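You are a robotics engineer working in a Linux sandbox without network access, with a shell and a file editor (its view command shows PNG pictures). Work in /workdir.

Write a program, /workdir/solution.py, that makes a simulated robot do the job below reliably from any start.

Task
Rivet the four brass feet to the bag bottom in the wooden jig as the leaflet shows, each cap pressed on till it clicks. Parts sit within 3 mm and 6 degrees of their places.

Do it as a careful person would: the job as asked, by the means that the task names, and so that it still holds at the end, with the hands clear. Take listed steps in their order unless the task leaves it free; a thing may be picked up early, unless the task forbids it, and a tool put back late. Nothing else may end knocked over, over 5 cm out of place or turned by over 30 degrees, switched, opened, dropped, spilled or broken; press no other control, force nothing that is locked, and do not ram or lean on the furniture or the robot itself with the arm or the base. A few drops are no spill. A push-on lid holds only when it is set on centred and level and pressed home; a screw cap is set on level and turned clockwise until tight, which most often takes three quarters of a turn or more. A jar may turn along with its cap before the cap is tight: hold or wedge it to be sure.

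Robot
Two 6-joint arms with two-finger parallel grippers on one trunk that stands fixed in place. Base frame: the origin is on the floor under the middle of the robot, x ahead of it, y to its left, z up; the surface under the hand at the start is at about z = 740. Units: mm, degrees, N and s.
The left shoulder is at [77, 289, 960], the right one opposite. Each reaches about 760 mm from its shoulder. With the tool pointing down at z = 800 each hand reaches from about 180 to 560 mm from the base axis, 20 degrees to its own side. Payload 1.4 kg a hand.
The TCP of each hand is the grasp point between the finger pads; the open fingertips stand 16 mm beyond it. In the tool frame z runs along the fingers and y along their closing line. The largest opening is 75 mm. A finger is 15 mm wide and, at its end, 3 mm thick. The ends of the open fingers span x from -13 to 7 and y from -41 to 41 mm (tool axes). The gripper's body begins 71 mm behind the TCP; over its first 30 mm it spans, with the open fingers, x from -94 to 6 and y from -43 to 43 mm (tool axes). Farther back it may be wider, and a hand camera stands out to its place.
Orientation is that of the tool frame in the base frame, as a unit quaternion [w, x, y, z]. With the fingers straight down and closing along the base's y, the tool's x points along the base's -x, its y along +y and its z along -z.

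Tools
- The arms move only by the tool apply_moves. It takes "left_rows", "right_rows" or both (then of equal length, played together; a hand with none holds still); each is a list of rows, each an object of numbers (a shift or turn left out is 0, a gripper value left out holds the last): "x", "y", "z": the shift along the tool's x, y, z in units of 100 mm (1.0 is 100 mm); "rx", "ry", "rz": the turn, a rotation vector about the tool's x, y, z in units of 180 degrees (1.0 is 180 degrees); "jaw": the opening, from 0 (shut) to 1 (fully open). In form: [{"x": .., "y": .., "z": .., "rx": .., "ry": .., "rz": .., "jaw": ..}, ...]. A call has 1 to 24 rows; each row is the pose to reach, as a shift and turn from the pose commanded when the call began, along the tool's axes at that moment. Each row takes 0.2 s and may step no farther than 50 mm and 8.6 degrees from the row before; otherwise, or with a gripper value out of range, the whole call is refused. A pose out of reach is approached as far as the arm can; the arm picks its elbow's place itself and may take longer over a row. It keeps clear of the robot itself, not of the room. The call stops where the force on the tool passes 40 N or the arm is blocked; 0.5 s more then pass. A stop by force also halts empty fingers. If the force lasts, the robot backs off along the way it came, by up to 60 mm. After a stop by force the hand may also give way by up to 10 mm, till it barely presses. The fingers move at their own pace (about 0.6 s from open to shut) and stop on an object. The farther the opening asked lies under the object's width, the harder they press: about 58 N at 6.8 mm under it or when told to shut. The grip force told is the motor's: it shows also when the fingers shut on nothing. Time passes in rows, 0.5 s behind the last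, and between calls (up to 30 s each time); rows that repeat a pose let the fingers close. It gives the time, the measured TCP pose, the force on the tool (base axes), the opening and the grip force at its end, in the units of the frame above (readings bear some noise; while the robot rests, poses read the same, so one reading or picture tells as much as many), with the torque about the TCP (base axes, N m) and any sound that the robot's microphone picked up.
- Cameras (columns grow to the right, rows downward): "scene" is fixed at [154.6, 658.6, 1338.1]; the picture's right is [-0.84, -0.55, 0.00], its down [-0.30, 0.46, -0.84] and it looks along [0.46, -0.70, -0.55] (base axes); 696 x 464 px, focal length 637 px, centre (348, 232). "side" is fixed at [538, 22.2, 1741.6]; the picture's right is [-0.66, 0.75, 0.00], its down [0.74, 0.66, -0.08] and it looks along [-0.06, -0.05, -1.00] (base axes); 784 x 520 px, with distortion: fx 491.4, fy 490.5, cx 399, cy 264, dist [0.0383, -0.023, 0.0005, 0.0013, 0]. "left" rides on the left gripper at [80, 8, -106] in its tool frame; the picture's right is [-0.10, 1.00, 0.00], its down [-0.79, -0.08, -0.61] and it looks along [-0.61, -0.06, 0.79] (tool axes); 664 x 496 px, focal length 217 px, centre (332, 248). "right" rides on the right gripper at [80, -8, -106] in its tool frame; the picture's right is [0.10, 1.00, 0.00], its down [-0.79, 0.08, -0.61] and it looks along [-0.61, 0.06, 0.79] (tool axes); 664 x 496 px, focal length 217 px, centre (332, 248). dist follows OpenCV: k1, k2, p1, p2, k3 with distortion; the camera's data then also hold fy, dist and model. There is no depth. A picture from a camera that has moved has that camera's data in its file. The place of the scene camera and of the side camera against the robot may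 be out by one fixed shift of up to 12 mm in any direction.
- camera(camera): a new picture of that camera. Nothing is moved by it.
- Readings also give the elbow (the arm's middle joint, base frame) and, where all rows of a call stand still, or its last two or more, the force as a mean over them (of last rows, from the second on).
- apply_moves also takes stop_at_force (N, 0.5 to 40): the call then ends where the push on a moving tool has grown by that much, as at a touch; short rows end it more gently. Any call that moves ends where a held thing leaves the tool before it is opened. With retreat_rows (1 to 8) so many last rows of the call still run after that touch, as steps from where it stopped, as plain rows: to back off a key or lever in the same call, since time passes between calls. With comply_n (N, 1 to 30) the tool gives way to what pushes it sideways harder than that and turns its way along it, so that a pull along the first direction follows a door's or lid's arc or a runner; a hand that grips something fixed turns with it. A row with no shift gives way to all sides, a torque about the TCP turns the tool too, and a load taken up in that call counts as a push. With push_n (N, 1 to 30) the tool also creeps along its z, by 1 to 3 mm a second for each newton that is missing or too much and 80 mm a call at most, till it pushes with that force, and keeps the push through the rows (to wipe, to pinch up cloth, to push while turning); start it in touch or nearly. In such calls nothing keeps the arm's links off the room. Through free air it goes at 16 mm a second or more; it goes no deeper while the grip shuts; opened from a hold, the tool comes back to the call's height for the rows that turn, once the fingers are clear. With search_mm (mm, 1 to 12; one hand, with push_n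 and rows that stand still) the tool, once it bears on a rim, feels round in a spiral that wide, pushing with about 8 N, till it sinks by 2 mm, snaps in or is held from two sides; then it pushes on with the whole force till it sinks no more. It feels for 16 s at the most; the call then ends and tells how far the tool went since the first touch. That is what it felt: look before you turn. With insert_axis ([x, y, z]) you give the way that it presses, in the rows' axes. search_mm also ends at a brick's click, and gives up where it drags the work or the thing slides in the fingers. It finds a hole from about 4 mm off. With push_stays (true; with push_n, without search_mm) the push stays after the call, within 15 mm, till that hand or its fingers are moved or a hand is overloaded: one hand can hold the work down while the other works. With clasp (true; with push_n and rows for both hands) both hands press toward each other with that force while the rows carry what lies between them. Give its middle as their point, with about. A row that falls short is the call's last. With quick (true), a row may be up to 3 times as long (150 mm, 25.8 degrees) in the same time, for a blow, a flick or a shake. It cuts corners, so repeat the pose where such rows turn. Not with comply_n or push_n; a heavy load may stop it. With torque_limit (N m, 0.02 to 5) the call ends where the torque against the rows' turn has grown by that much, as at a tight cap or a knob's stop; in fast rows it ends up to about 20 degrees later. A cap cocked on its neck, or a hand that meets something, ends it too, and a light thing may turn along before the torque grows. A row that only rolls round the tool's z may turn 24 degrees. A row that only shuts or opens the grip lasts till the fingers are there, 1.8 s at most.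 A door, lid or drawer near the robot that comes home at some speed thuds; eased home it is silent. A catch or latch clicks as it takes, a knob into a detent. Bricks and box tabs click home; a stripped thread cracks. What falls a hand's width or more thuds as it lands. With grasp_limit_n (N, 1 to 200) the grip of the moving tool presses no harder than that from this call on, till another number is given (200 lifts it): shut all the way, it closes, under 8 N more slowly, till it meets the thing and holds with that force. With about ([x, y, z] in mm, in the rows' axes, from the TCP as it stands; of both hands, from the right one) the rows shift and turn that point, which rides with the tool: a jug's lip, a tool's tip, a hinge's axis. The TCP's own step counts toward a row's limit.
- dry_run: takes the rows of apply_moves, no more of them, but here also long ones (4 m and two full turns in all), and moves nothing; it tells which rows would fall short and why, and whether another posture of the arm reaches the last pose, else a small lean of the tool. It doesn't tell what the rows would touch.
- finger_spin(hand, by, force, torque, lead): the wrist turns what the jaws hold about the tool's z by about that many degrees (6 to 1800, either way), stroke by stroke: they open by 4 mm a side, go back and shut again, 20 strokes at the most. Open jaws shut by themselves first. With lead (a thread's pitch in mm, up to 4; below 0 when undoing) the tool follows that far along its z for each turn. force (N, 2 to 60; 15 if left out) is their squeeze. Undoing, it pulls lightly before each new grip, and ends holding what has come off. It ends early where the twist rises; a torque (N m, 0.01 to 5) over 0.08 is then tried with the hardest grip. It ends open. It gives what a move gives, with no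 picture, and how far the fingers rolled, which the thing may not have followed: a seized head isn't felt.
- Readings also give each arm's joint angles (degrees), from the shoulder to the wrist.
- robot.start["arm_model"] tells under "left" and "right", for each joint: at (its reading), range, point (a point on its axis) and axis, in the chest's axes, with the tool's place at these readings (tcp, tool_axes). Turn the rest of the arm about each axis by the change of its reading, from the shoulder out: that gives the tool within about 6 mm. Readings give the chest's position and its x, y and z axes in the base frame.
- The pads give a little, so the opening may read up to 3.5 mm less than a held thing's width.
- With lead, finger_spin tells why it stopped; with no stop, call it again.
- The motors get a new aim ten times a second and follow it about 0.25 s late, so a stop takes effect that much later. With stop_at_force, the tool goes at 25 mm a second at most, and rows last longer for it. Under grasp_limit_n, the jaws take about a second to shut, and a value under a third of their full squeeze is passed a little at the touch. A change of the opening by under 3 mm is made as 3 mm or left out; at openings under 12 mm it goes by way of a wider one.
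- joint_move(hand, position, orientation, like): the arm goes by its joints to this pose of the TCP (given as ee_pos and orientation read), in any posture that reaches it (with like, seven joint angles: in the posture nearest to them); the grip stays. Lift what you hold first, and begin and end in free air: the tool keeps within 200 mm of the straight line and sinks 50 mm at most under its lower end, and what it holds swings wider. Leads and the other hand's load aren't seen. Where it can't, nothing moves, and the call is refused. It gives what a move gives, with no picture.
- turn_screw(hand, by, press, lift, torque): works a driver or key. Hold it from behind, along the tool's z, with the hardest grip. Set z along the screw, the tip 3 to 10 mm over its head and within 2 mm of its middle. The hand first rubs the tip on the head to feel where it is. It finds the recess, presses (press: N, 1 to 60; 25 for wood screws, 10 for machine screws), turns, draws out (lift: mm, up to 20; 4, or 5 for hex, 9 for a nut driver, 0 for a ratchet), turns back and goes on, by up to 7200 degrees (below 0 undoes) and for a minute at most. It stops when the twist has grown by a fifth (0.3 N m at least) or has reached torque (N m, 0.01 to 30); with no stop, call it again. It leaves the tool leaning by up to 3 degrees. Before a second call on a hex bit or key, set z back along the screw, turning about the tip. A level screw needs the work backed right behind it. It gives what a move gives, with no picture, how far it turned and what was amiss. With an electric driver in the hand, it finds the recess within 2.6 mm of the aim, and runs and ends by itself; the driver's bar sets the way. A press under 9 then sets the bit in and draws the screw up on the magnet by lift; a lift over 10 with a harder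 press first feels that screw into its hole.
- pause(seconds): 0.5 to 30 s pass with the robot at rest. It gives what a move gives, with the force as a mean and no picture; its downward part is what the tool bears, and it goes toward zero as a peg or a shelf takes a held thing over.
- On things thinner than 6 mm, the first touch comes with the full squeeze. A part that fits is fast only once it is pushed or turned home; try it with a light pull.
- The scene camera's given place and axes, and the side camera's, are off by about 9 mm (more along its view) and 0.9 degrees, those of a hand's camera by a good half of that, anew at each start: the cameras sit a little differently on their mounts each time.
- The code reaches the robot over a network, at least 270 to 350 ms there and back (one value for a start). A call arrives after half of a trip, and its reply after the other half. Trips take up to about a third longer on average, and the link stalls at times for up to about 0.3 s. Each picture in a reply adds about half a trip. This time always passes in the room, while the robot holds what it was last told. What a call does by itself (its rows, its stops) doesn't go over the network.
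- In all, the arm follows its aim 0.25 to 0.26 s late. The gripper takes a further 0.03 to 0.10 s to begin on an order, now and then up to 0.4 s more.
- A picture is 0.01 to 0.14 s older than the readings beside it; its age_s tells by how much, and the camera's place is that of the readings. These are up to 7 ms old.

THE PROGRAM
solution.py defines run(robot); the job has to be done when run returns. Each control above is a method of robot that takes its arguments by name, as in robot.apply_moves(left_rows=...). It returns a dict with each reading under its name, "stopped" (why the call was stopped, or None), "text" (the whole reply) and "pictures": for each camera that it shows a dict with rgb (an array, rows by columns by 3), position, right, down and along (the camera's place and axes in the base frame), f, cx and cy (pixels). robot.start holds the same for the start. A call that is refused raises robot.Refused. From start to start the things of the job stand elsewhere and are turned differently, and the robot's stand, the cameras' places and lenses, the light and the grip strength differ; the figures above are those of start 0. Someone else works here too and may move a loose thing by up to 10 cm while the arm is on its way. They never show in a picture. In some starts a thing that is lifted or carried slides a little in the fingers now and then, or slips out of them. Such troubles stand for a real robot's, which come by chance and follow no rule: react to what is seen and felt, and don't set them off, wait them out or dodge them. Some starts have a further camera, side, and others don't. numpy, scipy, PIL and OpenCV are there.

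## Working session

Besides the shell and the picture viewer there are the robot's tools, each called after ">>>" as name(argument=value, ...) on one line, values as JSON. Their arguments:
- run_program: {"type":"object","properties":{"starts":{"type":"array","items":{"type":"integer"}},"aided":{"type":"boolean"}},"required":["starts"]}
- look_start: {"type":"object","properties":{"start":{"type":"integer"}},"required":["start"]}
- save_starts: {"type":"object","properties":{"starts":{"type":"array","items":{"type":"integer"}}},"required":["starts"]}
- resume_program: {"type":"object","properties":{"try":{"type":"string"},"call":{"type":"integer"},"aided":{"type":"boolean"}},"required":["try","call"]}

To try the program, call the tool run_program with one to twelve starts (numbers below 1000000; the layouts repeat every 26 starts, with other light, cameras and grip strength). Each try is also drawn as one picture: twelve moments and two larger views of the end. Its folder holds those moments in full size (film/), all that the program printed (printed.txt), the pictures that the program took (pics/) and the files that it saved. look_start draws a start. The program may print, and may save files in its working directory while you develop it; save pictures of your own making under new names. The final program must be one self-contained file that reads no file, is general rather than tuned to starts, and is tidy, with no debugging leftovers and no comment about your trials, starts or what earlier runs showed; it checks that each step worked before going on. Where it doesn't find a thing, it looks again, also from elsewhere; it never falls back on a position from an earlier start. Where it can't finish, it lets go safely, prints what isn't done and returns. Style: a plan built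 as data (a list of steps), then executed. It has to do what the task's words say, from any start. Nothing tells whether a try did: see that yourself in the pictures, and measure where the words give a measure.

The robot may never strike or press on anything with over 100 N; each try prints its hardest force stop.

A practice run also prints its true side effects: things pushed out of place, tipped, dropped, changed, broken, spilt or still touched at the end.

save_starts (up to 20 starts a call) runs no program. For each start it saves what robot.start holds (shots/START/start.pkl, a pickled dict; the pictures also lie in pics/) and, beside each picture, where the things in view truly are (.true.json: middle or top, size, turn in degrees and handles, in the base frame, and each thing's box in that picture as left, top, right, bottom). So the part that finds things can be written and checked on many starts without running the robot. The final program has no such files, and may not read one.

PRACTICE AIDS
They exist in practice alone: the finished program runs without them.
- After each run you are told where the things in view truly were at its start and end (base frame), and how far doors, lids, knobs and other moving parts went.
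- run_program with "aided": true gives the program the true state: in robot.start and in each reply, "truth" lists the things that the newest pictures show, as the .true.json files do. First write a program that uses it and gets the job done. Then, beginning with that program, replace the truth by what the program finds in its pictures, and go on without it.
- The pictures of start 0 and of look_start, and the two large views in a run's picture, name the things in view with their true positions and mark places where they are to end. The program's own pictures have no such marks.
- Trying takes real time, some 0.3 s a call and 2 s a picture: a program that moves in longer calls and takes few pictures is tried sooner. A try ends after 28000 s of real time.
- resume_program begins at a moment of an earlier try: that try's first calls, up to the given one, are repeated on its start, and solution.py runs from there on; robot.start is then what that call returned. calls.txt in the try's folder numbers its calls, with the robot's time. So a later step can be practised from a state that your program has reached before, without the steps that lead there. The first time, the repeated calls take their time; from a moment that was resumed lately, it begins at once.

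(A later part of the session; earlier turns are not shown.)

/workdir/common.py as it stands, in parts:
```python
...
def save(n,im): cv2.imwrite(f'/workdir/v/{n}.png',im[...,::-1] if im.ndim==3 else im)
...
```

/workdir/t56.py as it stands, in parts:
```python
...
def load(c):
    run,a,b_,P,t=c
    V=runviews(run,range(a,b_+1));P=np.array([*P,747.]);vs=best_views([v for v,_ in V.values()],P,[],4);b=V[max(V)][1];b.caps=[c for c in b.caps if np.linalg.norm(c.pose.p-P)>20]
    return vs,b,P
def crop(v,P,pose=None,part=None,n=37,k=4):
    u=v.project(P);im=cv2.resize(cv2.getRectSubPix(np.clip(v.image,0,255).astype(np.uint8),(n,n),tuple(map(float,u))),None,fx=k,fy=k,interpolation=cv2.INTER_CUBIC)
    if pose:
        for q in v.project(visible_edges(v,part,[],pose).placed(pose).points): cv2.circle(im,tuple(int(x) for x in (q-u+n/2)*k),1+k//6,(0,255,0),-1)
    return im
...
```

>>> run_program(starts=[128,129,130,131,133,135,137,139,141,144,146,150], aided=false)

```text
start 128: the program ran to its end; ended at 609 s after 348 calls; force stops 0; side effects: none; picture: runs/048_start128/film.png
truly, at the start (base frame, mm): red bottom panel middle [560.0, -20.0, 755.0], turned -90.0 degrees; bottom stiffener middle [647.0, -20.0, 756.0], turned -90.0 degrees; brass bag foot middle [457.0, 211.0, 754.0], turned 138.0 degrees; brass bag foot middle [367.0, -118.0, 754.0], turned 154.0 degrees; brass bag foot middle [388.0, 63.0, 754.0], turned 98.0 degrees; brass bag foot middle [546.0, 150.0, 754.0], turned 27.0 degrees; rivet cap middle [291.0, -212.0, 746.0], turned 18.0 degrees; rivet cap middle [511.0, -98.0, 746.0], turned 154.0 degrees; rivet cap middle [533.0, -157.0, 746.0], turned -44.0 degrees; rivet cap middle [359.0, -18.0, 746.0], turned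 119.0 degrees; black cord lock plunger middle [460.0, 337.0, 763.0], turned -90.0 degrees; teal cord lock plunger middle [520.0, 337.0, 763.0], turned -90.0 degrees; panel rest middle [605.0, -20.0, 747.0], turned -90.0 degrees; cord lock spring middle [460.0, 393.0, 755.0], turned -90.0 degrees; spring block middle [520.0, 365.0, 746.0], turned -90.0 degrees; red cord lock plunger middle [580.0, 337.0, 763.0], turned -90.0 degrees
truly, at the end (base frame, mm): red bottom panel middle [459.0, -20.0, 765.0], turned -90.0 degrees; bottom stiffener middle [459.0, -20.0, 769.0], turned -90.0 degrees; brass bag foot middle [444.0, -95.0, 764.0], turned 111.0 degrees; brass bag foot middle [476.0, -95.0, 764.0], turned 157.0 degrees; brass bag foot middle [476.0, 56.0, 764.0], turned 101.0 degrees; brass bag foot middle [443.0, 55.0, 764.0], turned 14.0 degrees; rivet cap middle [476.0, -95.0, 778.0], turned 20.0 degrees; rivet cap middle [443.0, 55.0, 778.0], turned -159.0 degrees; rivet cap middle [444.0, -95.0, 777.0], turned -28.0 degrees; rivet cap middle [476.0, 55.0, 778.0], turned 136.0 degrees; black cord lock plunger middle [460.0, 337.0, 763.0], turned -90.0 degrees; teal cord lock plunger middle [520.0, 337.0, 763.0], turned -90.0 degrees; cord lock spring middle [460.0, 393.0, 755.0], turned -90.0 degrees; spring block middle [520.0, 365.0, 746.0], turned -90.0 degrees; cord lock spring middle [520.0, 393.0, 755.0], turned -90.0 degrees; red cord lock plunger middle [580.0, 337.0, 763.0], turned -90.0 degrees
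All four feet are riveted.

start 129: the program ran to its end; ended at 778 s after 419 calls; force stops 0; side effects: none; picture: runs/048_start129/film.png
truly, at the start (base frame, mm): red bottom panel middle [547.0, 27.0, 755.0], turned -88.0 degrees; bottom stiffener middle [634.0, 30.0, 756.0], turned -88.0 degrees; brass bag foot middle [665.0, 226.0, 754.0], turned 82.0 degrees; brass bag foot middle [540.0, 227.0, 754.0], turned 178.0 degrees; brass bag foot middle [314.0, 248.0, 754.0], turned 64.0 degrees; brass bag foot middle [340.0, 100.0, 754.0], turned -180.0 degrees; rivet cap middle [402.0, -125.0, 746.0], turned 132.0 degrees; rivet cap middle [472.0, -228.0, 746.0], turned -157.0 degrees; rivet cap middle [576.0, 248.0, 746.0], turned -136.0 degrees; rivet cap middle [652.0, -109.0, 746.0], turned 26.0 degrees; black cord lock plunger middle [460.0, 387.0, 763.0], turned -90.0 degrees; teal cord lock plunger middle [520.0, 387.0, 763.0], turned -90.0 degrees; cord lock spring middle [460.0, 443.0, 755.0], turned -90.0 degrees; spring block middle [520.0, 415.0, 746.0], turned -90.0 degrees; cord lock spring middle [520.0, 443.0, 755.0], turned -90.0 degrees; red cord lock plunger middle [580.0, 387.0, 763.0], turned -90.0 degrees
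truly, at the end (base frame, mm): red bottom panel middle [460.0, 31.0, 765.0], turned -91.0 degrees; bottom stiffener middle [461.0, 31.0, 769.0], turned -91.0 degrees; brass bag foot middle [445.0, 106.0, 764.0], turned 56.0 degrees; brass bag foot middle [444.0, -44.0, 764.0], turned 140.0 degrees; brass bag foot middle [476.0, 106.0, 764.0], turned 49.0 degrees; brass bag foot middle [476.0, -44.0, 764.0], turned 154.0 degrees; rivet cap middle [476.0, -44.0, 778.0], turned 134.0 degrees; rivet cap middle [444.0, -45.0, 778.0], turned -141.0 degrees; rivet cap middle [476.0, 106.0, 778.0], turned -165.0 degrees; rivet cap middle [445.0, 106.0, 777.0], turned 58.0 degrees; black cord lock plunger middle [460.0, 387.0, 763.0], turned -90.0 degrees; teal cord lock plunger middle [520.0, 387.0, 763.0], turned -90.0 degrees; panel rest middle [601.0, 31.0, 747.0], turned -87.0 degrees; spring block middle [520.0, 415.0, 746.0], turned -90.0 degrees; red cord lock plunger middle [580.0, 387.0, 763.0], turned -90.0 degrees; cord lock spring middle [580.0, 443.0, 755.0], turned -90.0 degrees
stand foot 3 in its pocket: the foot is not where it was
lay the red panel on the feet: the red panel is not where it was
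All four feet are riveted.

start 130: the program ran to its end; ended at 660 s after 359 calls; force stops 0; side effects: none; picture: runs/048_start130/film.png
truly, at the start (base frame, mm): red bottom panel middle [615.0, 68.0, 755.0], turned -97.0 degrees; bottom stiffener middle [701.0, 57.0, 756.0], turned -97.0 degrees; brass bag foot middle [396.0, 170.0, 754.0], turned -100.0 degrees; brass bag foot middle [680.0, 262.0, 754.0], turned 159.0 degrees; brass bag foot middle [433.0, -18.0, 754.0], turned 15.0 degrees; brass bag foot middle [519.0, 200.0, 754.0], turned 34.0 degrees; rivet cap middle [339.0, -3.0, 746.0], turned -67.0 degrees; rivet cap middle [567.0, -191.0, 746.0], turned -108.0 degrees; rivet cap middle [503.0, -270.0, 746.0], turned -178.0 degrees; rivet cap middle [439.0, 118.0, 746.0], turned -165.0 degrees; cord lock spring middle [510.0, 443.0, 755.0], turned -90.0 degrees; black cord lock plunger middle [510.0, 387.0, 763.0], turned -90.0 degrees; cord lock spring middle [570.0, 443.0, 755.0], turned -90.0 degrees; teal cord lock plunger middle [570.0, 387.0, 763.0], turned -90.0 degrees; spring block middle [570.0, 415.0, 746.0], turned -90.0 degrees; cord lock spring middle [630.0, 443.0, 755.0], turned -90.0 degrees
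truly, at the end (base frame, mm): red bottom panel middle [510.0, 30.0, 765.0], turned -90.0 degrees; bottom stiffener middle [510.0, 30.0, 769.0], turned -90.0 degrees; brass bag foot middle [526.0, 105.0, 764.0], turned -110.0 degrees; brass bag foot middle [495.0, 105.0, 764.0], turned 133.0 degrees; brass bag foot middle [526.0, -45.0, 764.0], turned 4.0 degrees; brass bag foot middle [494.0, -45.0, 764.0], turned 6.0 degrees; rivet cap middle [526.0, -45.0, 777.0], turned -78.0 degrees; rivet cap middle [495.0, 105.0, 778.0], turned -74.0 degrees; rivet cap middle [494.0, -45.0, 778.0], turned -159.0 degrees; rivet cap middle [526.0, 105.0, 777.0], turned -162.0 degrees; black cord lock plunger middle [510.0, 387.0, 763.0], turned -90.0 degrees; teal cord lock plunger middle [570.0, 387.0, 763.0], turned -90.0 degrees; cord lock spring middle [510.0, 443.0, 755.0], turned -90.0 degrees; panel rest middle [659.0, 61.0, 747.0], turned -97.0 degrees; spring block middle [570.0, 415.0, 746.0], turned -90.0 degrees; cord lock spring middle [570.0, 443.0, 755.0], turned -90.0 degrees
All four feet are riveted.

start 131: the program ran to its end; ended at 606 s after 342 calls; force stops 0; side effects: none; picture: runs/048_start131/film.png
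truly, at the start (base frame, mm): red bottom panel middle [556.0, 90.0, 755.0], turned -93.0 degrees; bottom stiffener middle [643.0, 85.0, 756.0], turned -93.0 degrees; brass bag foot middle [423.0, 233.0, 754.0], turned 148.0 degrees; brass bag foot middle [566.0, 265.0, 754.0], turned -127.0 degrees; brass bag foot middle [363.0, 104.0, 754.0], turned 34.0 degrees; brass bag foot middle [716.0, 328.0, 754.0], turned 86.0 degrees; rivet cap middle [529.0, -39.0, 746.0], turned 157.0 degrees; rivet cap middle [499.0, -91.0, 746.0], turned 73.0 degrees; rivet cap middle [543.0, -184.0, 746.0], turned -57.0 degrees; rivet cap middle [358.0, -218.0, 746.0], turned -31.0 degrees; panel rest middle [601.0, 87.0, 747.0], turned -93.0 degrees; black cord lock plunger middle [460.0, 437.0, 763.0], turned -90.0 degrees; teal cord lock plunger middle [520.0, 437.0, 763.0], turned -90.0 degrees; cord lock spring middle [460.0, 493.0, 755.0], turned -90.0 degrees; spring block middle [520.0, 465.0, 746.0], turned -90.0 degrees; red cord lock plunger middle [580.0, 437.0, 763.0], turned -90.0 degrees
truly, at the end (base frame, mm): red bottom panel middle [459.0, 80.0, 765.0], turned -90.0 degrees; bottom stiffener middle [460.0, 82.0, 769.0], turned 90.0 degrees; brass bag foot middle [476.0, 156.0, 764.0], turned 145.0 degrees; brass bag foot middle [444.0, 6.0, 764.0], turned -162.0 degrees; brass bag foot middle [476.0, 6.0, 764.0], turned 16.0 degrees; brass bag foot middle [444.0, 156.0, 764.0], turned 67.0 degrees; rivet cap middle [444.0, 156.0, 778.0], turned 169.0 degrees; rivet cap middle [476.0, 156.0, 778.0], turned 96.0 degrees; rivet cap middle [444.0, 6.0, 778.0], turned -44.0 degrees; rivet cap middle [476.0, 5.0, 778.0], turned -18.0 degrees; panel rest middle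 [601.0, 89.0, 747.0], turned -93.0 degrees; black cord lock plunger middle [460.0, 437.0, 763.0], turned -90.0 degrees; teal cord lock plunger middle [520.0, 437.0, 763.0], turned -90.0 degrees; spring block middle [520.0, 465.0, 746.0], turned -90.0 degrees; red cord lock plunger middle [580.0, 437.0, 763.0], turned -90.0 degrees
All four feet are riveted.

start 133: the program ran to its end; ended at 709 s after 407 calls; force stops 0; side effects: none; picture: runs/048_start133/film.png
truly, at the start (base frame, mm): red bottom panel middle [560.0, -20.0, 755.0], turned -90.0 degrees; bottom stiffener middle [647.0, -20.0, 756.0], turned -90.0 degrees; brass bag foot middle [501.0, 132.0, 754.0], turned -104.0 degrees; brass bag foot middle [569.0, 175.0, 754.0], turned 4.0 degrees; brass bag foot middle [414.0, 193.0, 754.0], turned -120.0 degrees; brass bag foot middle [576.0, 114.0, 754.0], turned 144.0 degrees; rivet cap middle [415.0, -226.0, 746.0], turned -37.0 degrees; rivet cap middle [511.0, -275.0, 746.0], turned -3.0 degrees; rivet cap middle [626.0, -171.0, 746.0], turned 155.0 degrees; rivet cap middle [583.0, -275.0, 746.0], turned 168.0 degrees; cord lock spring middle [460.0, 393.0, 755.0], turned -90.0 degrees; black cord lock plunger middle [460.0, 337.0, 763.0], turned -90.0 degrees; cord lock spring middle [520.0, 393.0, 755.0], turned -90.0 degrees; teal cord lock plunger middle [520.0, 337.0, 763.0], turned -90.0 degrees; spring block middle [520.0, 365.0, 746.0], turned -90.0 degrees; cord lock spring middle [580.0, 393.0, 755.0], turned -90.0 degrees
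truly, at the end (base frame, mm): red bottom panel middle [461.0, -20.0, 765.0], turned -90.0 degrees; bottom stiffener middle [460.0, -20.0, 769.0], turned -90.0 degrees; brass bag foot middle [477.0, 55.0, 764.0], turned -118.0 degrees; brass bag foot middle [444.0, -95.0, 764.0], turned -25.0 degrees; brass bag foot middle [476.0, -96.0, 764.0], turned -151.0 degrees; brass bag foot middle [445.0, 55.0, 764.0], turned 130.0 degrees; rivet cap middle [476.0, -96.0, 778.0], turned -21.0 degrees; rivet cap middle [477.0, 55.0, 777.0], turned 43.0 degrees; rivet cap middle [445.0, 55.0, 777.0], turned -174.0 degrees; rivet cap middle [444.0, -95.0, 777.0], turned -161.0 degrees; black cord lock plunger middle [460.0, 337.0, 763.0], turned -90.0 degrees; teal cord lock plunger middle [520.0, 337.0, 763.0], turned -90.0 degrees; spring block middle [520.0, 365.0, 746.0], turned -90.0 degrees; cord lock spring middle [520.0, 393.0, 755.0], turned -90.0 degrees; red cord lock plunger middle [580.0, 337.0, 763.0], turned -90.0 degrees; panel rest middle [601.0, -25.0, 747.0], turned -91.0 degrees
All four feet are riveted.

start 135: the program ran to its end; ended at 675 s after 376 calls; force stops 0; side effects: none; picture: runs/048_start135/film.png
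truly, at the start (base frame, mm): red bottom panel middle [562.0, -4.0, 755.0], turned -98.0 degrees; bottom stiffener middle [648.0, -16.0, 756.0], turned -98.0 degrees; brass bag foot middle [348.0, 127.0, 754.0], turned 160.0 degrees; brass bag foot middle [376.0, 260.0, 754.0], turned 83.0 degrees; brass bag foot middle [556.0, 206.0, 754.0], turned -92.0 degrees; brass bag foot middle [449.0, 122.0, 754.0], turned -20.0 degrees; rivet cap middle [349.0, -213.0, 746.0], turned -170.0 degrees; rivet cap middle [614.0, -192.0, 746.0], turned 11.0 degrees; rivet cap middle [533.0, -136.0, 746.0], turned -134.0 degrees; rivet cap middle [423.0, -231.0, 746.0], turned -80.0 degrees; black cord lock plunger middle [460.0, 287.0, 763.0], turned -90.0 degrees; teal cord lock plunger middle [520.0, 287.0, 763.0], turned -90.0 degrees; panel rest middle [606.0, -10.0, 747.0], turned -98.0 degrees; cord lock spring middle [460.0, 343.0, 755.0], turned -90.0 degrees; spring block middle [520.0, 315.0, 746.0], turned -90.0 degrees; cord lock spring middle [520.0, 343.0, 755.0], turned -90.0 degrees
truly, at the end (base frame, mm): red bottom panel middle [459.0, -69.0, 765.0], turned -90.0 degrees; bottom stiffener middle [460.0, -69.0, 769.0], turned -90.0 degrees; brass bag foot middle [476.0, -145.0, 764.0], turned 115.0 degrees; brass bag foot middle [476.0, 6.0, 764.0], turned 52.0 degrees; brass bag foot middle [443.0, 5.0, 764.0], turned -106.0 degrees; brass bag foot middle [444.0, -145.0, 764.0], turned -51.0 degrees; rivet cap middle [476.0, -145.0, 777.0], turned -170.0 degrees; rivet cap middle [443.0, 5.0, 778.0], turned 27.0 degrees; rivet cap middle [444.0, -145.0, 778.0], turned -131.0 degrees; rivet cap middle [476.0, 6.0, 777.0], turned -65.0 degrees; black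 cord lock plunger middle [460.0, 287.0, 763.0], turned -90.0 degrees; teal cord lock plunger middle [520.0, 287.0, 763.0], turned -90.0 degrees; cord lock spring middle [460.0, 343.0, 755.0], turned -90.0 degrees; spring block middle [520.0, 315.0, 746.0], turned -90.0 degrees; cord lock spring middle [520.0, 343.0, 755.0], turned -90.0 degrees; red cord lock plunger middle [580.0, 287.0, 763.0], turned -90.0 degrees
press cap 4 on till it clicks: the cap is not where it was
All four feet are riveted.

start 137: the program ran to its end; ended at 594 s after 324 calls; force stops 0; side effects: none; picture: runs/048_start137/film.png
truly, at the start (base frame, mm): red bottom panel middle [545.0, -16.0, 755.0], turned -91.0 degrees; bottom stiffener middle [632.0, -17.0, 756.0], turned -91.0 degrees; brass bag foot middle [500.0, 265.0, 754.0], turned 12.0 degrees; brass bag foot middle [311.0, 65.0, 754.0], turned -176.0 degrees; brass bag foot middle [367.0, -29.0, 754.0], turned 152.0 degrees; brass bag foot middle [572.0, 145.0, 754.0], turned -158.0 degrees; rivet cap middle [540.0, -192.0, 746.0], turned 66.0 degrees; rivet cap middle [667.0, -240.0, 746.0], turned -32.0 degrees; rivet cap middle [396.0, -224.0, 746.0], turned -10.0 degrees; rivet cap middle [306.0, -25.0, 746.0], turned -21.0 degrees; black cord lock plunger middle [460.0, 337.0, 763.0], turned -90.0 degrees; panel rest middle [590.0, -17.0, 747.0], turned -91.0 degrees; teal cord lock plunger middle [520.0, 337.0, 763.0], turned -90.0 degrees; cord lock spring middle [460.0, 393.0, 755.0], turned -90.0 degrees; spring block middle [520.0, 365.0, 746.0], turned -90.0 degrees; red cord lock plunger middle [580.0, 337.0, 763.0], turned -90.0 degrees
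truly, at the end (base frame, mm): red bottom panel middle [460.0, -19.0, 765.0], turned -90.0 degrees; bottom stiffener middle [459.0, -20.0, 769.0], turned -90.0 degrees; brass bag foot middle [444.0, -95.0, 764.0], turned -20.0 degrees; brass bag foot middle [476.0, 55.0, 764.0], turned -162.0 degrees; brass bag foot middle [476.0, -95.0, 764.0], turned 151.0 degrees; brass bag foot middle [444.0, 56.0, 764.0], turned -169.0 degrees; rivet cap middle [444.0, -95.0, 778.0], turned 80.0 degrees; rivet cap middle [444.0, 56.0, 777.0], turned 11.0 degrees; rivet cap middle [476.0, -95.0, 777.0], turned 4.0 degrees; rivet cap middle [475.0, 55.0, 778.0], turned 7.0 degrees; black cord lock plunger middle [460.0, 337.0, 763.0], turned -90.0 degrees; cord lock spring middle [460.0, 393.0, 755.0], turned -90.0 degrees; teal cord lock plunger middle [520.0, 337.0, 763.0], turned -90.0 degrees; spring block middle [520.0, 365.0, 746.0], turned -90.0 degrees; cord lock spring middle [520.0, 393.0, 755.0], turned -90.0 degrees; red cord lock plunger middle [580.0, 337.0, 763.0], turned -90.0 degrees
All four feet are riveted.

start 139: the program ran to its end; ended at 588 s after 333 calls; force stops 0; side effects: none; picture: runs/048_start139/film.png
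truly, at the start (base frame, mm): red bottom panel middle [559.0, 197.0, 755.0], turned -90.0 degrees; bottom stiffener middle [646.0, 197.0, 756.0], turned -90.0 degrees; brass bag foot middle [328.0, 119.0, 754.0], turned 102.0 degrees; brass bag foot middle [391.0, 345.0, 754.0], turned -28.0 degrees; brass bag foot middle [455.0, 233.0, 754.0], turned 103.0 degrees; brass bag foot middle [373.0, 163.0, 754.0], turned 18.0 degrees; rivet cap middle [506.0, -228.0, 746.0], turned -96.0 degrees; rivet cap middle [402.0, 33.0, 746.0], turned -77.0 degrees; rivet cap middle [655.0, -44.0, 746.0], turned 158.0 degrees; rivet cap middle [361.0, 51.0, 746.0], turned -139.0 degrees; black cord lock plunger middle [460.0, 437.0, 763.0], turned -90.0 degrees; cord lock spring middle [460.0, 493.0, 755.0], turned -90.0 degrees; teal cord lock plunger middle [520.0, 437.0, 763.0], turned -90.0 degrees; cord lock spring middle [520.0, 493.0, 755.0], turned -90.0 degrees; spring block middle [520.0, 465.0, 746.0], turned -90.0 degrees; red cord lock plunger middle [580.0, 437.0, 763.0], turned -90.0 degrees
truly, at the end (base frame, mm): red bottom panel middle [459.0, 80.0, 765.0], turned 90.0 degrees; bottom stiffener middle [459.0, 80.0, 769.0], turned -90.0 degrees; brass bag foot middle [475.0, 5.0, 764.0], turned 106.0 degrees; brass bag foot middle [475.0, 155.0, 764.0], turned -55.0 degrees; brass bag foot middle [444.0, 155.0, 764.0], turned 106.0 degrees; brass bag foot middle [444.0, 5.0, 764.0], turned 6.0 degrees; rivet cap middle [476.0, 5.0, 778.0], turned -63.0 degrees; rivet cap middle [443.0, 4.0, 778.0], turned -104.0 degrees; rivet cap middle [444.0, 155.0, 778.0], turned -154.0 degrees; rivet cap middle [476.0, 155.0, 778.0], turned -107.0 degrees; black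 cord lock plunger middle [460.0, 437.0, 763.0], turned -90.0 degrees; panel rest middle [603.0, 197.0, 747.0], turned -90.0 degrees; teal cord lock plunger middle [520.0, 437.0, 763.0], turned -90.0 degrees; cord lock spring middle [460.0, 493.0, 755.0], turned -90.0 degrees; spring block middle [520.0, 465.0, 746.0], turned -90.0 degrees; red cord lock plunger middle [580.0, 437.0, 763.0], turned -90.0 degrees
All four feet are riveted.

start 141: the program ran to its end; ended at 553 s after 324 calls; force stops 0; side effects: none; picture: runs/048_start141/film.png
truly, at the start (base frame, mm): red bottom panel middle [555.0, 39.0, 755.0], turned -87.0 degrees; bottom stiffener middle [642.0, 44.0, 756.0], turned -87.0 degrees; brass bag foot middle [502.0, 249.0, 754.0], turned 172.0 degrees; brass bag foot middle [485.0, 176.0, 754.0], turned -180.0 degrees; brass bag foot middle [372.0, 72.0, 754.0], turned 91.0 degrees; brass bag foot middle [649.0, 229.0, 754.0], turned -90.0 degrees; rivet cap middle [629.0, -209.0, 746.0], turned 106.0 degrees; rivet cap middle [484.0, -105.0, 746.0], turned -101.0 degrees; rivet cap middle [497.0, -180.0, 746.0], turned 119.0 degrees; rivet cap middle [382.0, 15.0, 746.0], turned 31.0 degrees; black cord lock plunger middle [460.0, 387.0, 763.0], turned -90.0 degrees; teal cord lock plunger middle [520.0, 387.0, 763.0], turned -90.0 degrees; panel rest middle [600.0, 42.0, 747.0], turned -87.0 degrees; cord lock spring middle [460.0, 443.0, 755.0], turned -90.0 degrees; spring block middle [520.0, 415.0, 746.0], turned -90.0 degrees; red cord lock plunger middle [580.0, 387.0, 763.0], turned -90.0 degrees
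truly, at the end (base frame, mm): red bottom panel middle [460.0, 31.0, 765.0], turned -90.0 degrees; bottom stiffener middle [460.0, 30.0, 769.0], turned -89.0 degrees; brass bag foot middle [444.0, -45.0, 764.0], turned 125.0 degrees; brass bag foot middle [476.0, 106.0, 764.0], turned 179.0 degrees; brass bag foot middle [476.0, -45.0, 764.0], turned 75.0 degrees; brass bag foot middle [444.0, 105.0, 764.0], turned -120.0 degrees; rivet cap middle [444.0, 105.0, 777.0], turned 136.0 degrees; rivet cap middle [444.0, -45.0, 778.0], turned -147.0 degrees; rivet cap middle [476.0, 106.0, 778.0], turned 148.0 degrees; rivet cap middle [476.0, -45.0, 778.0], turned 16.0 degrees; black cord lock plunger middle [460.0, 387.0, 763.0], turned -90.0 degrees; panel rest middle [598.0, 43.0, 747.0], turned -87.0 degrees; teal cord lock plunger middle [520.0, 387.0, 763.0], turned -90.0 degrees; cord lock spring middle [460.0, 443.0, 755.0], turned -90.0 degrees; spring block middle [520.0, 415.0, 746.0], turned -90.0 degrees; red cord lock plunger middle [580.0, 387.0, 763.0], turned -90.0 degrees
All four feet are riveted.

start 144: the program ran to its end; ended at 733 s after 387 calls; force stops 0; side effects: none; picture: runs/048_start144/film.png
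truly, at the start (base frame, mm): red bottom panel middle [618.0, -3.0, 755.0], turned -93.0 degrees; bottom stiffener middle [705.0, -7.0, 756.0], turned -93.0 degrees; brass bag foot middle [422.0, 46.0, 754.0], turned 69.0 degrees; brass bag foot middle [338.0, 19.0, 754.0], turned 164.0 degrees; brass bag foot middle [434.0, -9.0, 754.0], turned 118.0 degrees; brass bag foot middle [394.0, 169.0, 754.0], turned 134.0 degrees; rivet cap middle [556.0, -155.0, 746.0], turned -70.0 degrees; rivet cap middle [742.0, -208.0, 746.0], turned -155.0 degrees; rivet cap middle [527.0, -211.0, 746.0], turned 168.0 degrees; rivet cap middle [422.0, -319.0, 746.0], turned -33.0 degrees; cord lock spring middle [510.0, 393.0, 755.0], turned -90.0 degrees; black cord lock plunger middle [510.0, 337.0, 763.0], turned -90.0 degrees; cord lock spring middle [570.0, 393.0, 755.0], turned -90.0 degrees; teal cord lock plunger middle [570.0, 337.0, 763.0], turned -90.0 degrees; spring block middle [570.0, 365.0, 746.0], turned -90.0 degrees; cord lock spring middle [630.0, 393.0, 755.0], turned -90.0 degrees
truly, at the end (base frame, mm): red bottom panel middle [510.0, -21.0, 765.0], turned -90.0 degrees; bottom stiffener middle [510.0, -19.0, 769.0], turned -90.0 degrees; brass bag foot middle [494.0, 55.0, 764.0], turned 74.0 degrees; brass bag foot middle [526.0, -95.0, 764.0], turned 131.0 degrees; brass bag foot middle [494.0, -95.0, 764.0], turned 107.0 degrees; brass bag foot middle [526.0, 55.0, 764.0], turned 123.0 degrees; rivet cap middle [494.0, -95.0, 778.0], turned -68.0 degrees; rivet cap middle [494.0, 55.0, 778.0], turned -122.0 degrees; rivet cap middle [526.0, 55.0, 777.0], turned -157.0 degrees; rivet cap middle [526.0, -95.0, 778.0], turned 0.0 degrees; black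 cord lock plunger middle [510.0, 337.0, 763.0], turned -90.0 degrees; cord lock spring middle [510.0, 393.0, 755.0], turned -90.0 degrees; teal cord lock plunger middle [570.0, 337.0, 763.0], turned -90.0 degrees; spring block middle [570.0, 365.0, 746.0], turned -90.0 degrees; cord lock spring middle [570.0, 393.0, 755.0], turned -90.0 degrees; red cord lock plunger middle [630.0, 337.0, 763.0], turned -90.0 degrees
stand foot 1 in its pocket: the foot is not where it was
All four feet are riveted.

start 146: the program ran to its end; ended at 586 s after 326 calls; force stops 0; side effects: none; picture: runs/048_start146/film.png
truly, at the start (base frame, mm): red bottom panel middle [574.0, -32.0, 755.0], turned -87.0 degrees; bottom stiffener middle [661.0, -29.0, 756.0], turned -87.0 degrees; brass bag foot middle [500.0, 135.0, 754.0], turned 20.0 degrees; brass bag foot middle [367.0, 16.0, 754.0], turned 135.0 degrees; brass bag foot middle [470.0, 198.0, 754.0], turned -101.0 degrees; brass bag foot middle [574.0, 236.0, 754.0], turned -8.0 degrees; rivet cap middle [478.0, -212.0, 746.0], turned -88.0 degrees; rivet cap middle [513.0, 79.0, 746.0], turned 119.0 degrees; rivet cap middle [621.0, -236.0, 746.0], turned -106.0 degrees; rivet cap middle [403.0, -180.0, 746.0], turned -56.0 degrees; black cord lock plunger middle [460.0, 337.0, 763.0], turned -90.0 degrees; teal cord lock plunger middle [520.0, 337.0, 763.0], turned -90.0 degrees; cord lock spring middle [460.0, 393.0, 755.0], turned -90.0 degrees; spring block middle [520.0, 365.0, 746.0], turned -90.0 degrees; red cord lock plunger middle [580.0, 337.0, 763.0], turned -90.0 degrees; panel rest middle [619.0, -30.0, 747.0], turned -87.0 degrees
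truly, at the end (base frame, mm): red bottom panel middle [460.0, -20.0, 765.0], turned -90.0 degrees; bottom stiffener middle [459.0, -20.0, 769.0], turned -90.0 degrees; brass bag foot middle [444.0, -95.0, 764.0], turned -9.0 degrees; brass bag foot middle [475.0, -95.0, 764.0], turned 120.0 degrees; brass bag foot middle [476.0, 56.0, 764.0], turned -115.0 degrees; brass bag foot middle [443.0, 55.0, 764.0], turned -39.0 degrees; rivet cap middle [444.0, -95.0, 778.0], turned -73.0 degrees; rivet cap middle [476.0, 56.0, 778.0], turned 88.0 degrees; rivet cap middle [444.0, 55.0, 778.0], turned -61.0 degrees; rivet cap middle [475.0, -95.0, 778.0], turned -41.0 degrees; black cord lock plunger middle [460.0, 337.0, 763.0], turned -90.0 degrees; teal cord lock plunger middle [520.0, 337.0, 763.0], turned -90.0 degrees; spring block middle [520.0, 365.0, 746.0], turned -90.0 degrees; cord lock spring middle [520.0, 393.0, 755.0], turned -90.0 degrees; red cord lock plunger middle [580.0, 337.0, 763.0], turned -90.0 degrees; cord lock spring middle [580.0, 393.0, 755.0], turned -90.0 degrees
All four feet are riveted.

start 150: the program ran to its end; ended at 624 s after 345 calls; force stops 0; side effects: none; picture: runs/048_start150/film.png
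truly, at the start (base frame, mm): red bottom panel middle [557.0, -116.0, 755.0], turned -90.0 degrees; bottom stiffener middle [644.0, -116.0, 756.0], turned -90.0 degrees; brass bag foot middle [505.0, 39.0, 754.0], turned 29.0 degrees; brass bag foot middle [358.0, -171.0, 754.0], turned -86.0 degrees; brass bag foot middle [386.0, 47.0, 754.0], turned 86.0 degrees; brass bag foot middle [375.0, -213.0, 754.0], turned 76.0 degrees; rivet cap middle [301.0, -264.0, 746.0], turned -109.0 degrees; rivet cap middle [370.0, -124.0, 746.0], turned 96.0 degrees; rivet cap middle [543.0, -286.0, 746.0], turned 139.0 degrees; rivet cap middle [537.0, -329.0, 746.0], turned -108.0 degrees; black cord lock plunger middle [460.0, 237.0, 763.0], turned -90.0 degrees; panel rest middle [602.0, -116.0, 747.0], turned -90.0 degrees; teal cord lock plunger middle [520.0, 237.0, 763.0], turned -90.0 degrees; cord lock spring middle [460.0, 293.0, 755.0], turned -90.0 degrees; spring block middle [520.0, 265.0, 746.0], turned -90.0 degrees; cord lock spring middle [520.0, 293.0, 755.0], turned -90.0 degrees
truly, at the end (base frame, mm): red bottom panel middle [460.0, -119.0, 765.0], turned 90.0 degrees; bottom stiffener middle [459.0, -119.0, 769.0], turned 90.0 degrees; brass bag foot middle [444.0, -45.0, 764.0], turned 21.0 degrees; brass bag foot middle [476.0, -195.0, 764.0], turned -89.0 degrees; brass bag foot middle [444.0, -194.0, 764.0], turned 56.0 degrees; brass bag foot middle [476.0, -45.0, 764.0], turned 87.0 degrees; rivet cap middle [475.0, -194.0, 778.0], turned -94.0 degrees; rivet cap middle [476.0, -45.0, 777.0], turned 93.0 degrees; rivet cap middle [444.0, -45.0, 778.0], turned 167.0 degrees; rivet cap middle [444.0, -194.0, 778.0], turned -97.0 degrees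; black cord lock plunger middle [460.0, 237.0, 763.0], turned -90.0 degrees; cord lock spring middle [460.0, 293.0, 755.0], turned -90.0 degrees; teal cord lock plunger middle [520.0, 237.0, 763.0], turned -90.0 degrees; spring block middle [520.0, 265.0, 746.0], turned -90.0 degrees; cord lock spring middle [520.0, 293.0, 755.0], turned -90.0 degrees; red cord lock plunger middle [580.0, 237.0, 763.0], turned -90.0 degrees
lay the stiffener on the panel: the stiffener is not where it was
All four feet are riveted.
```

```bash
cd /workdir; ls runs/048_start129; head -5 runs/048_start129/calls.txt | cut -c1-400; for d in runs/048_*; do echo "$d snaps: $(grep -ci 'snap\|click' $d/calls.txt) thuds: $(grep -ci 'thud' $d/calls.txt) left-tool: $(grep -ci 'left the tool' $d/calls.txt)"; done; grep -n "clicks" solution.py; grep -n "turns" solution.py
```

```text
calls.txt
film
film.png
pics
printed.txt
solution.py
1 4.5 s apply_moves
2 7.4 s apply_moves
3 7.8 s camera
4 11.6 s apply_moves
5 11.9 s camera
runs/048_start128 snaps: 0 thuds: 0 left-tool: 0
runs/048_start129 snaps: 0 thuds: 0 left-tool: 0
runs/048_start130 snaps: 0 thuds: 0 left-tool: 0
runs/048_start131 snaps: 0 thuds: 0 left-tool: 0
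runs/048_start133 snaps: 0 thuds: 0 left-tool: 0
runs/048_start135 snaps: 0 thuds: 0 left-tool: 0
runs/048_start137 snaps: 0 thuds: 0 left-tool: 0
runs/048_start139 snaps: 0 thuds: 0 left-tool: 0
runs/048_start141 snaps: 0 thuds: 0 left-tool: 0
runs/048_start144 snaps: 0 thuds: 0 left-tool: 0
runs/048_start146 snaps: 0 thuds: 0 left-tool: 0
runs/048_start150 snaps: 0 thuds: 0 left-tool: 0
900:        self.load, self.grip, self.clicks, self.balks = None, None, 0, []
916:        self.clicks += any(sound in line for line in reply["text"].splitlines() if "heard" in line for sound in ("snap", "click"))
1032:        start, clicks = self.q - self.droop, self.clicks
1036:            if self.play(self.between(self.aimed_joints, start + np.degrees(force * levers / self.STIFFNESS), 6.0)) or self.clicks > clicks:
1824:    seat, clicks = plan(), arm.clicks
1832:        if not entry or arm.clicks > clicks or (thing.pose.p - seat.p)[2] < max((0.4 + 0.05 * misses) * entry, end + 2.0):
1838:    """Stands the shut fingertips on a cap and presses till it clicks."""
1840:    arm.jaw, clicks = 0.0, arm.clicks
1849:    if arm.clicks == clicks:
1851:    if arm.clicks == clicks:
1905:        self.missed_at, self.clicks_before = None, 0
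2061:        if self.clicks() == self.clicks_before:
2067:            if self.clicks() == self.clicks_before:
2070:        self.clicks_before = self.clicks()
2072:    def clicks(self):
2073:        return sum(arm.clicks for arm in self.arms)
2145:        self.clicks_before = self.clicks()
2220:    *(Step(f"press cap {hole + 1} on till it clicks", Job.rivet, (hole,), vital=False) for hole in range(len(HOLES))),
270:    function that gives their pixels for parameters near x.  Returns the parameters, their
363:        """The two lines at which a round slab's wall turns out of sight."""
432:    turns, squeeze = (0.0, 180.0), 15.0
478:    crosswise, squeeze, turns = Jaws(28.0, width, 24.0), 40.0, (0.0,)
500:    turns = range(-180, 180, 15)
504:        turns = [rot(UP, yaw) @ rot([0, 1, 0], tilt) for tilt in self.resting_tilts for yaw in range(0, 360 if tilt % 180 else 1, 30)]
505:        return [Pose(-R[:, 2] * (1.0, 1.0, 0.0) * self.slabs[0].top / 2 - UP * (self.hull @ R[2]).min() * (R[2, 2] < 0.9), R) for R in turns]
510:        turns = [rot(UP, yaw) @ rot([0, 1, 0], tilt) for tilt in range(0, self.resting_tilts[-1] + 1, 18)
512:        return [Pose(pose(middle.p), R) @ middle.inv() for R in turns]
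1529:    """Of the thing's turns, the best pose to hold it in, with its cost (infinite where there is none).
1531:    A part that is yet to be set down turns about the upright, anything else about its own axis."""
1535:    for turn in thing.turns:
1582:    """The ways along which the rest can be slid with its load, on a grid of shifts and turns from its home."""
1672:def spread_in(R, shifts, turns):
1674:    root = np.kron(np.eye(2), R) * np.concatenate([shifts, turns])
2144:        plate.pose = min((seat.moved(turn=UP * turn) for turn in plate.turns), key=lambda pose: np.abs(pose.offset_to(plate.pose)).sum())
```

View /workdir/runs/048_start150/film.png

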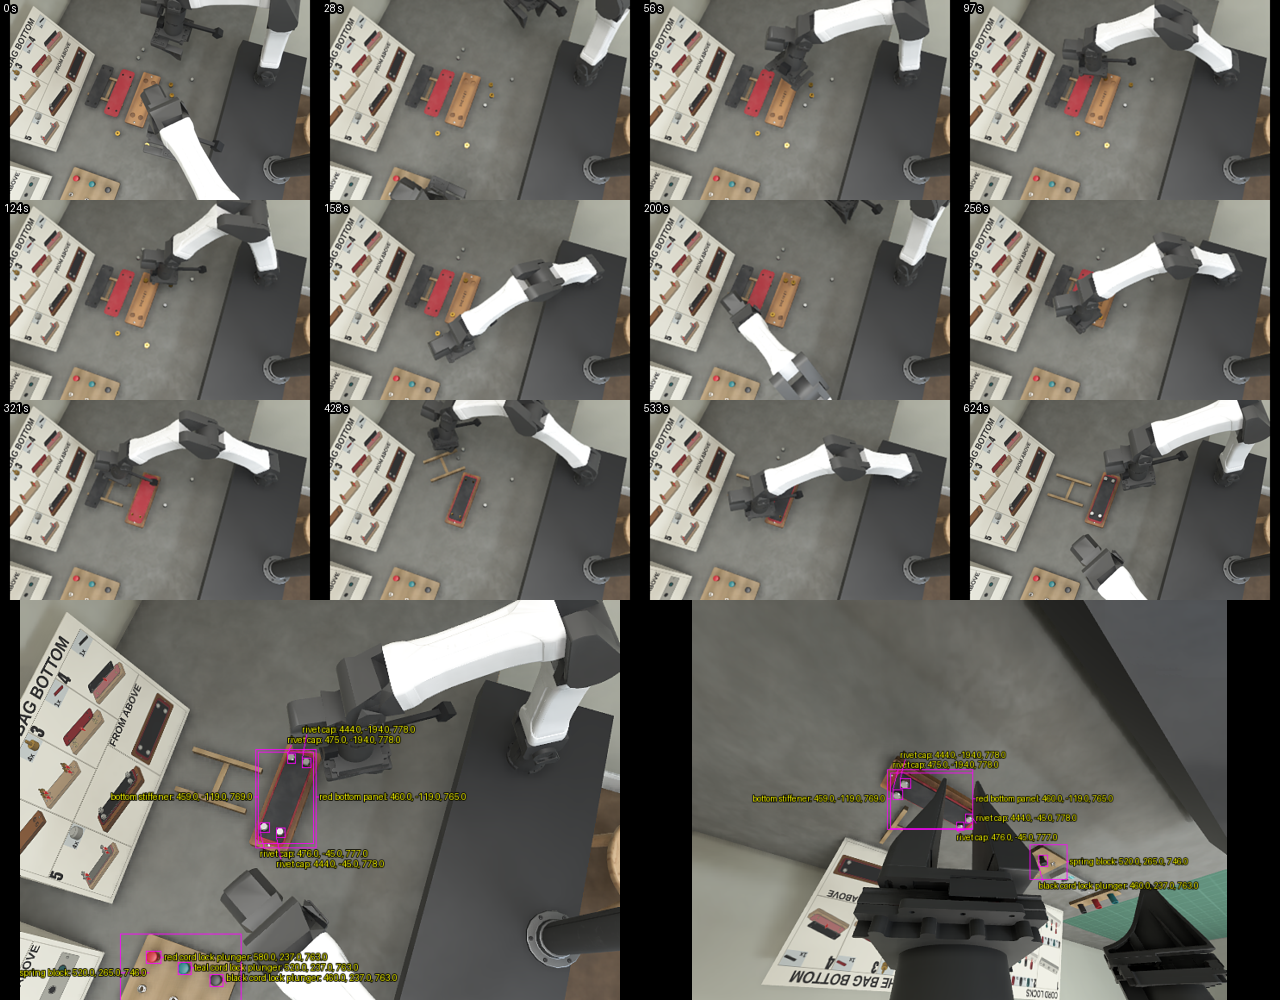

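View /workdir/runs/048_start129/film.png

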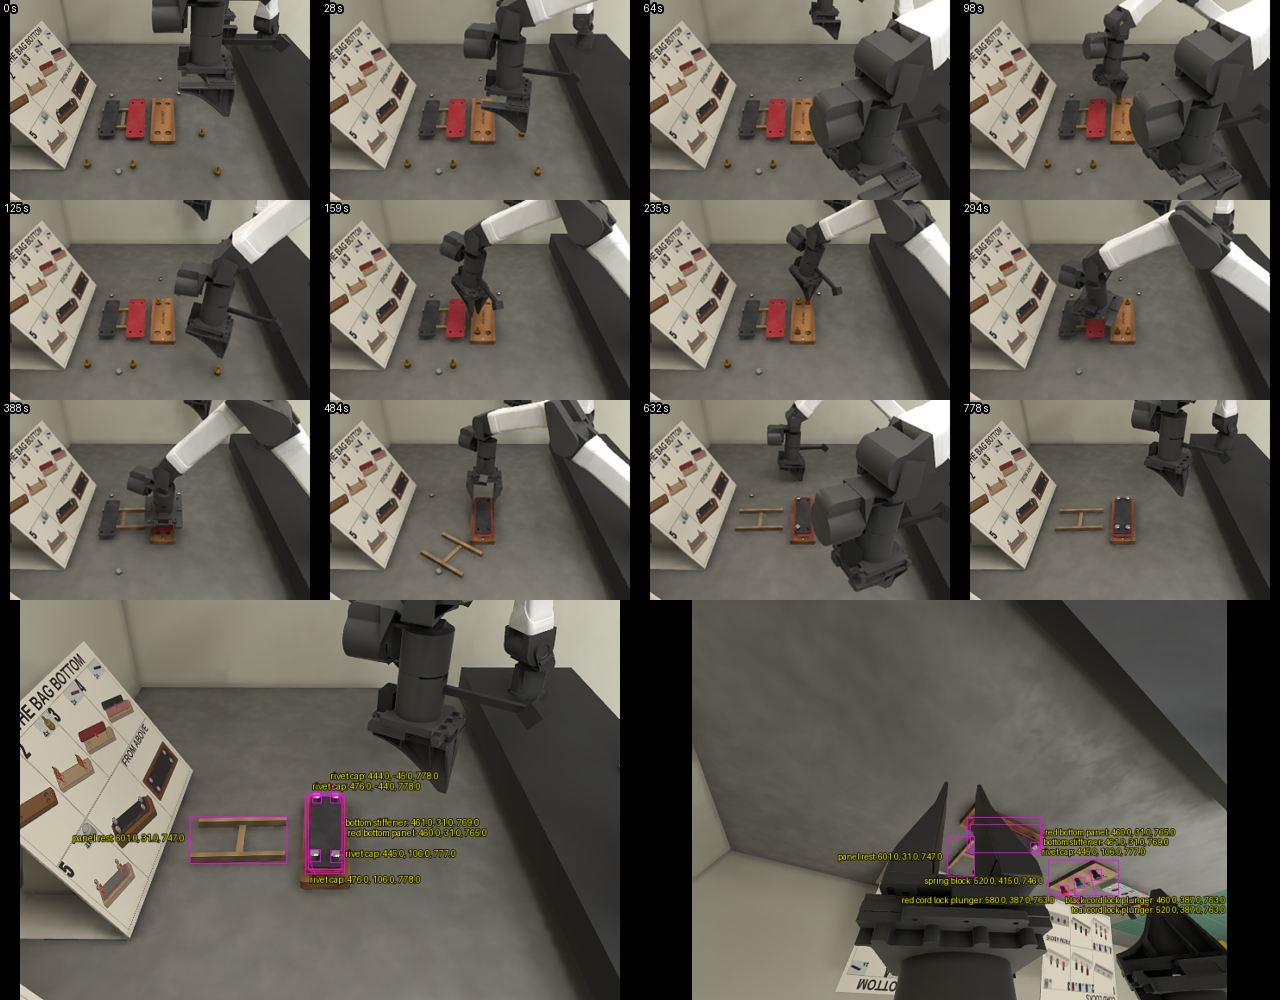

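```bash
cd /workdir; ls runs/048_start150/pics | head -8; ls runs/048_start150/pics | wc -l; ls runs/048_start150/film; sed -n 420,470p solution.py; ls shots | head -30; python - <<'E'
import json,glob
f=sorted(glob.glob('shots/*/pics/*scene*.true.json'))[0]
print(f); 
d=json.load(open(f))
for t in (d if isinstance(d,list) else d.get('things',d)):
    print(str(t)[:400])
E
```

```text
000_left.json
000_left.png
000_right.json
000_right.png
000_scene.json
000_scene.png
000_side.json
000_side.png
262
00_0s.png
01_28s.png
02_56s.png
03_97s.png
04_124s.png
05_158s.png
06_200s.png
07_256s.png
08_321s.png
09_428s.png
10_533s.png
11_624s.png
        edges = level_edges(slab.outline + 0.75 * slab.out + 0.5 * UP, -slab.out, WOOD)[(slant < -3.0) & (slant > -58.0)]
        edges = edges + Edges(slab.outline + UP * slab.bottom, np.cross(UP, slab.out), UP, WOOD)[slant > 12.0]
        edges = edges + level_edges(slab.outline + UP * slab.top, -slab.out, BRIGHT)[slab.facing(eye) > 0.3]
        for hole in HOLES:
            rim, out = ring(self.pocket_radius, 24, hole)
            floor = level_edges(rim - UP * self.pocket_depth, -out, BRIGHT)
            edges = edges + level_edges(rim, out, BRIGHT) + floor[np.sum((eye - rim) * out, axis=1) < -0.5 * eye[2]]
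        return edges


class Plate(Thing):
    """Its origin is the middle of its underside."""
    turns, squeeze = (0.0, 180.0), 15.0

    def edges(self, eye, up):
        edges = self.outline_edges(eye, up)
        for hole in HOLES + UP * self.height:
            if unit(eye - hole)[2] > 0.25:
                edges = edges + level_edges(*ring(3.6, 10, hole), self.hole_tint)
        return edges

    def skin(self, eye):
        return np.array([(x, y, self.height * (eye[2] > 0.0)) for x in range(-60, 61, 12) for y in (-17.0, 0.0, 17.0)])


class Panel(Plate):
    name, width, height, hole_tint = "red panel", 57.6, 3.0, (0.6, 0.0, 0.0)
    crosswise, endwise, seat_height, entry = Jaws(75.0, width, 68.0), Jaws(17.0, height, 70.0), 8.3, 15.0
    slabs = (Slab(199.4, 57.2, 12.3, 0.0, height),)

    def outline_edges(self, eye, up):
        return self.slabs[0].silhouette(eye, RED)

    @staticmethod
    def has_colour(colours):
        return colours[..., 0] > 1.9 * colours[..., 1]


class Stiffener(Plate):
    name, width, height, hole_tint = "stiffener", 49.6, 4.0, ANY
    crosswise, endwise, seat_height, entry = Jaws(68.0, width, 60.0), Jaws(18.0, height, 70.0), 11.2, 12.0
    slabs = (Slab(183.2, 49.4, 7.0, 0.0, height),)

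    def outline_edges(self, eye, up):
        slab = self.slabs[0]
        if up[2] < 0.98:
            return slab.silhouette(eye, DARK)
        top, facing = slab.outline + UP * self.height, slab.facing(eye)
        return level_edges(top, -slab.out, BRIGHT)[facing > 0.25] + level_edges(top, -slab.out, ANY)[facing < 0.05]

    @staticmethod
0
1
10
11
12
13
14
15
16
17
18
19
2
20
21
22
23
24
25
3
4
5
6
7
8
9
shots/0/pics/000_scene.true.json
{'name': 'red bottom panel', 'centre': [615.0, 68.0, 755.0], 'size': [200.0, 58.0, 3.0], 'yaw': -97.0, 'tilt': 0, 'foot_top_z': [754.0, 757.0], 'box': [255, 266, 369, 343]}
{'name': 'bottom stiffener', 'centre': [701.0, 57.0, 756.0], 'size': [184.0, 50.0, 4.0], 'yaw': -97.0, 'tilt': 0, 'foot_top_z': [754.0, 758.0], 'box': [219, 248, 323, 314]}
{'name': 'brass bag foot', 'centre': [396.0, 170.0, 754.0], 'size': [18.0, 18.0, 29.0], 'yaw': -100.0, 'tilt': 0, 'foot_top_z': [740.0, 769.0], 'box': [404, 397, 419, 419]}
{'name': 'brass bag foot', 'centre': [680.0, 262.0, 754.0], 'size': [18.0, 18.0, 29.0], 'yaw': 159.0, 'tilt': 0, 'foot_top_z': [740.0, 769.0], 'box': [182, 353, 197, 375]}
{'name': 'brass bag foot', 'centre': [433.0, -18.0, 754.0], 'size': [18.0, 18.0, 29.0], 'yaw': 15.0, 'tilt': 0, 'foot_top_z': [740.0, 769.0], 'box': [444, 304, 457, 323]}
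{'name': 'brass bag foot', 'centre': [519.0, 200.0, 754.0], 'size': [18.0, 18.0, 29.0], 'yaw': 34.0, 'tilt': 0, 'foot_top_z': [740.0, 769.0], 'box': [308, 372, 323, 394]}
{'name': 'rivet cap', 'centre': [339.0, -3.0, 746.0], 'size': [16.0, 16.0, 12.0], 'yaw': -67.0, 'tilt': 0, 'foot_top_z': [740.0, 752.0], 'box': [502, 340, 514, 354]}
{'name': 'rivet cap', 'centre': [567.0, -191.0, 746.0], 'size': [16.0, 16.0, 12.0], 'yaw': -108.0, 'tilt': 0, 'foot_top_z': [740.0, 752.0], 'box': [418, 232, 428, 242]}
{'name': 'rivet cap', 'centre': [503.0, -270.0, 746.0], 'size': [16.0, 16.0, 12.0], 'yaw': -178.0, 'tilt': 0, 'foot_top_z': [740.0, 752.0]}
{'name': 'rivet cap', 'centre': [439.0, 118.0, 746.0], 'size': [16.0, 16.0, 12.0], 'yaw': -165.0, 'tilt': 0, 'foot_top_z': [740.0, 752.0], 'box': [395, 365, 408, 380]}
{'name': 'black cord lock plunger', 'centre': [510.0, 387.0, 763.0], 'size': [20.0, 20.0, 30.0], 'yaw': -90.0, 'tilt': 0, 'foot_top_z': [748.0, 778.0]}
{'name': 'panel rest', 'centre': [659.0, 62.0, 747.0], 'size': [100.0, 150.0, 14.0], 'yaw': -97.0, 'tilt': 0, 'foot_top_z': [740.0, 754.0], 'box': [236, 259, 351, 335]}
{'name': 'teal cord lock plunger', 'centre': [570.0, 387.0, 763.0], 'size': [20.0, 20.0, 30.0], 'yaw': -90.0, 'tilt': 0, 'foot_top_z': [748.0, 778.0], 'box': [166, 447, 186, 464]}
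{'name': 'cord lock spring', 'centre': [510.0, 443.0, 755.0], 'size': [12.0, 12.0, 14.0], 'yaw': -90.0, 'tilt': 0, 'foot_top_z': [748.0, 762.0]}
```

```bash
cd /workdir; ls v | head -80; ls start0/pics
```

```text
a.png
b.png
m.png
m0.png
m1.png
m2.png
000_left.json
000_left.png
000_right.json
000_right.png
000_scene.json
000_scene.png
000_side.json
000_side.png
```

```bash
cd /workdir; python - <<'E'
from PIL import Image
import glob
ims=[]
for s,box in ((150,(0,0,330,400)),(122,(0,200,330,464))):
    r='048' if s==150 else '047'
    im=Image.open(f'runs/{r}_start{s}/pics/000_scene.png').convert('RGB'); print(im.size)
    c=im.crop(box); c=c.resize((c.width*3,c.height*3),Image.LANCZOS); ims.append(c)
W=sum(i.width for i in ims); H=max(i.height for i in ims)
o=Image.new('RGB',(W,H)); x=0
for i in ims: o.paste(i,(x,0)); x+=i.width
o.save('v/leaf.png')
E
ls runs/048_start150/pics/*.png | sed 's/.*\///' | tr '\n' ' '
```

```text
(696, 464)
(696, 464)
000_left.png 000_right.png 000_scene.png 000_side.png 004_left.png 006_left.png 009_left.png 012_left.png 014_left.png 017_left.png 019_left.png 022_left.png 024_left.png 028_right.png 031_right.png 034_right.png 036_right.png 039_right.png 041_right.png 044_right.png 046_right.png 049_right.png 051_right.png 055_right.png 057_right.png 060_right.png 062_right.png 066_right.png 071_right.png 073_right.png 076_right.png 078_right.png 082_right.png 084_right.png 087_right.png 089_right.png 094_right.png 098_right.png 101_right.png 103_right.png 105_right.png 110_right.png 112_right.png 115_right.png 117_right.png 124_right.png 128_right.png 131_right.png 134_left.png 137_left.png 142_left.png 144_left.png 147_left.png 149_left.png 155_left.png 160_left.png 162_left.png 166_right.png 168_right.png 170_right.png 173_right.png 176_right.png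 178_right.png 183_right.png 185_right.png 188_right.png 191_right.png 195_right.png 199_right.png 202_right.png 204_right.png 206_right.png 210_right.png 217_right.png 220_right.png 222_right.png 226_right.png 228_right.png 236_right.png 239_right.png 241_right.png 246_right.png 248_right.png 252_right.png 254_right.png 257_right.png 261_right.png 263_right.png 266_right.png 268_right.png 271_right.png 278_right.png 281_right.png 283_right.png 286_right.png 288_right.png 290_right.png 292_right.png 295_right.png 300_right.png 302_right.png 304_right.png 306_right.png 309_right.png 311_right.png 313_right.png 315_right.png 320_right.png 324_right.png 326_right.png 328_right.png 337_right.png 339_right.png 342_right.png 344_right.png 346_right.png 348_right.png 352_right.png 357_right.png 359_right.png 361_right.png 363_right.png 366_right.png 368_right.png 370_right.png 372_right.png 375_right.png 380_right.png 382_right.png 385_left.png 387_left.png 
```

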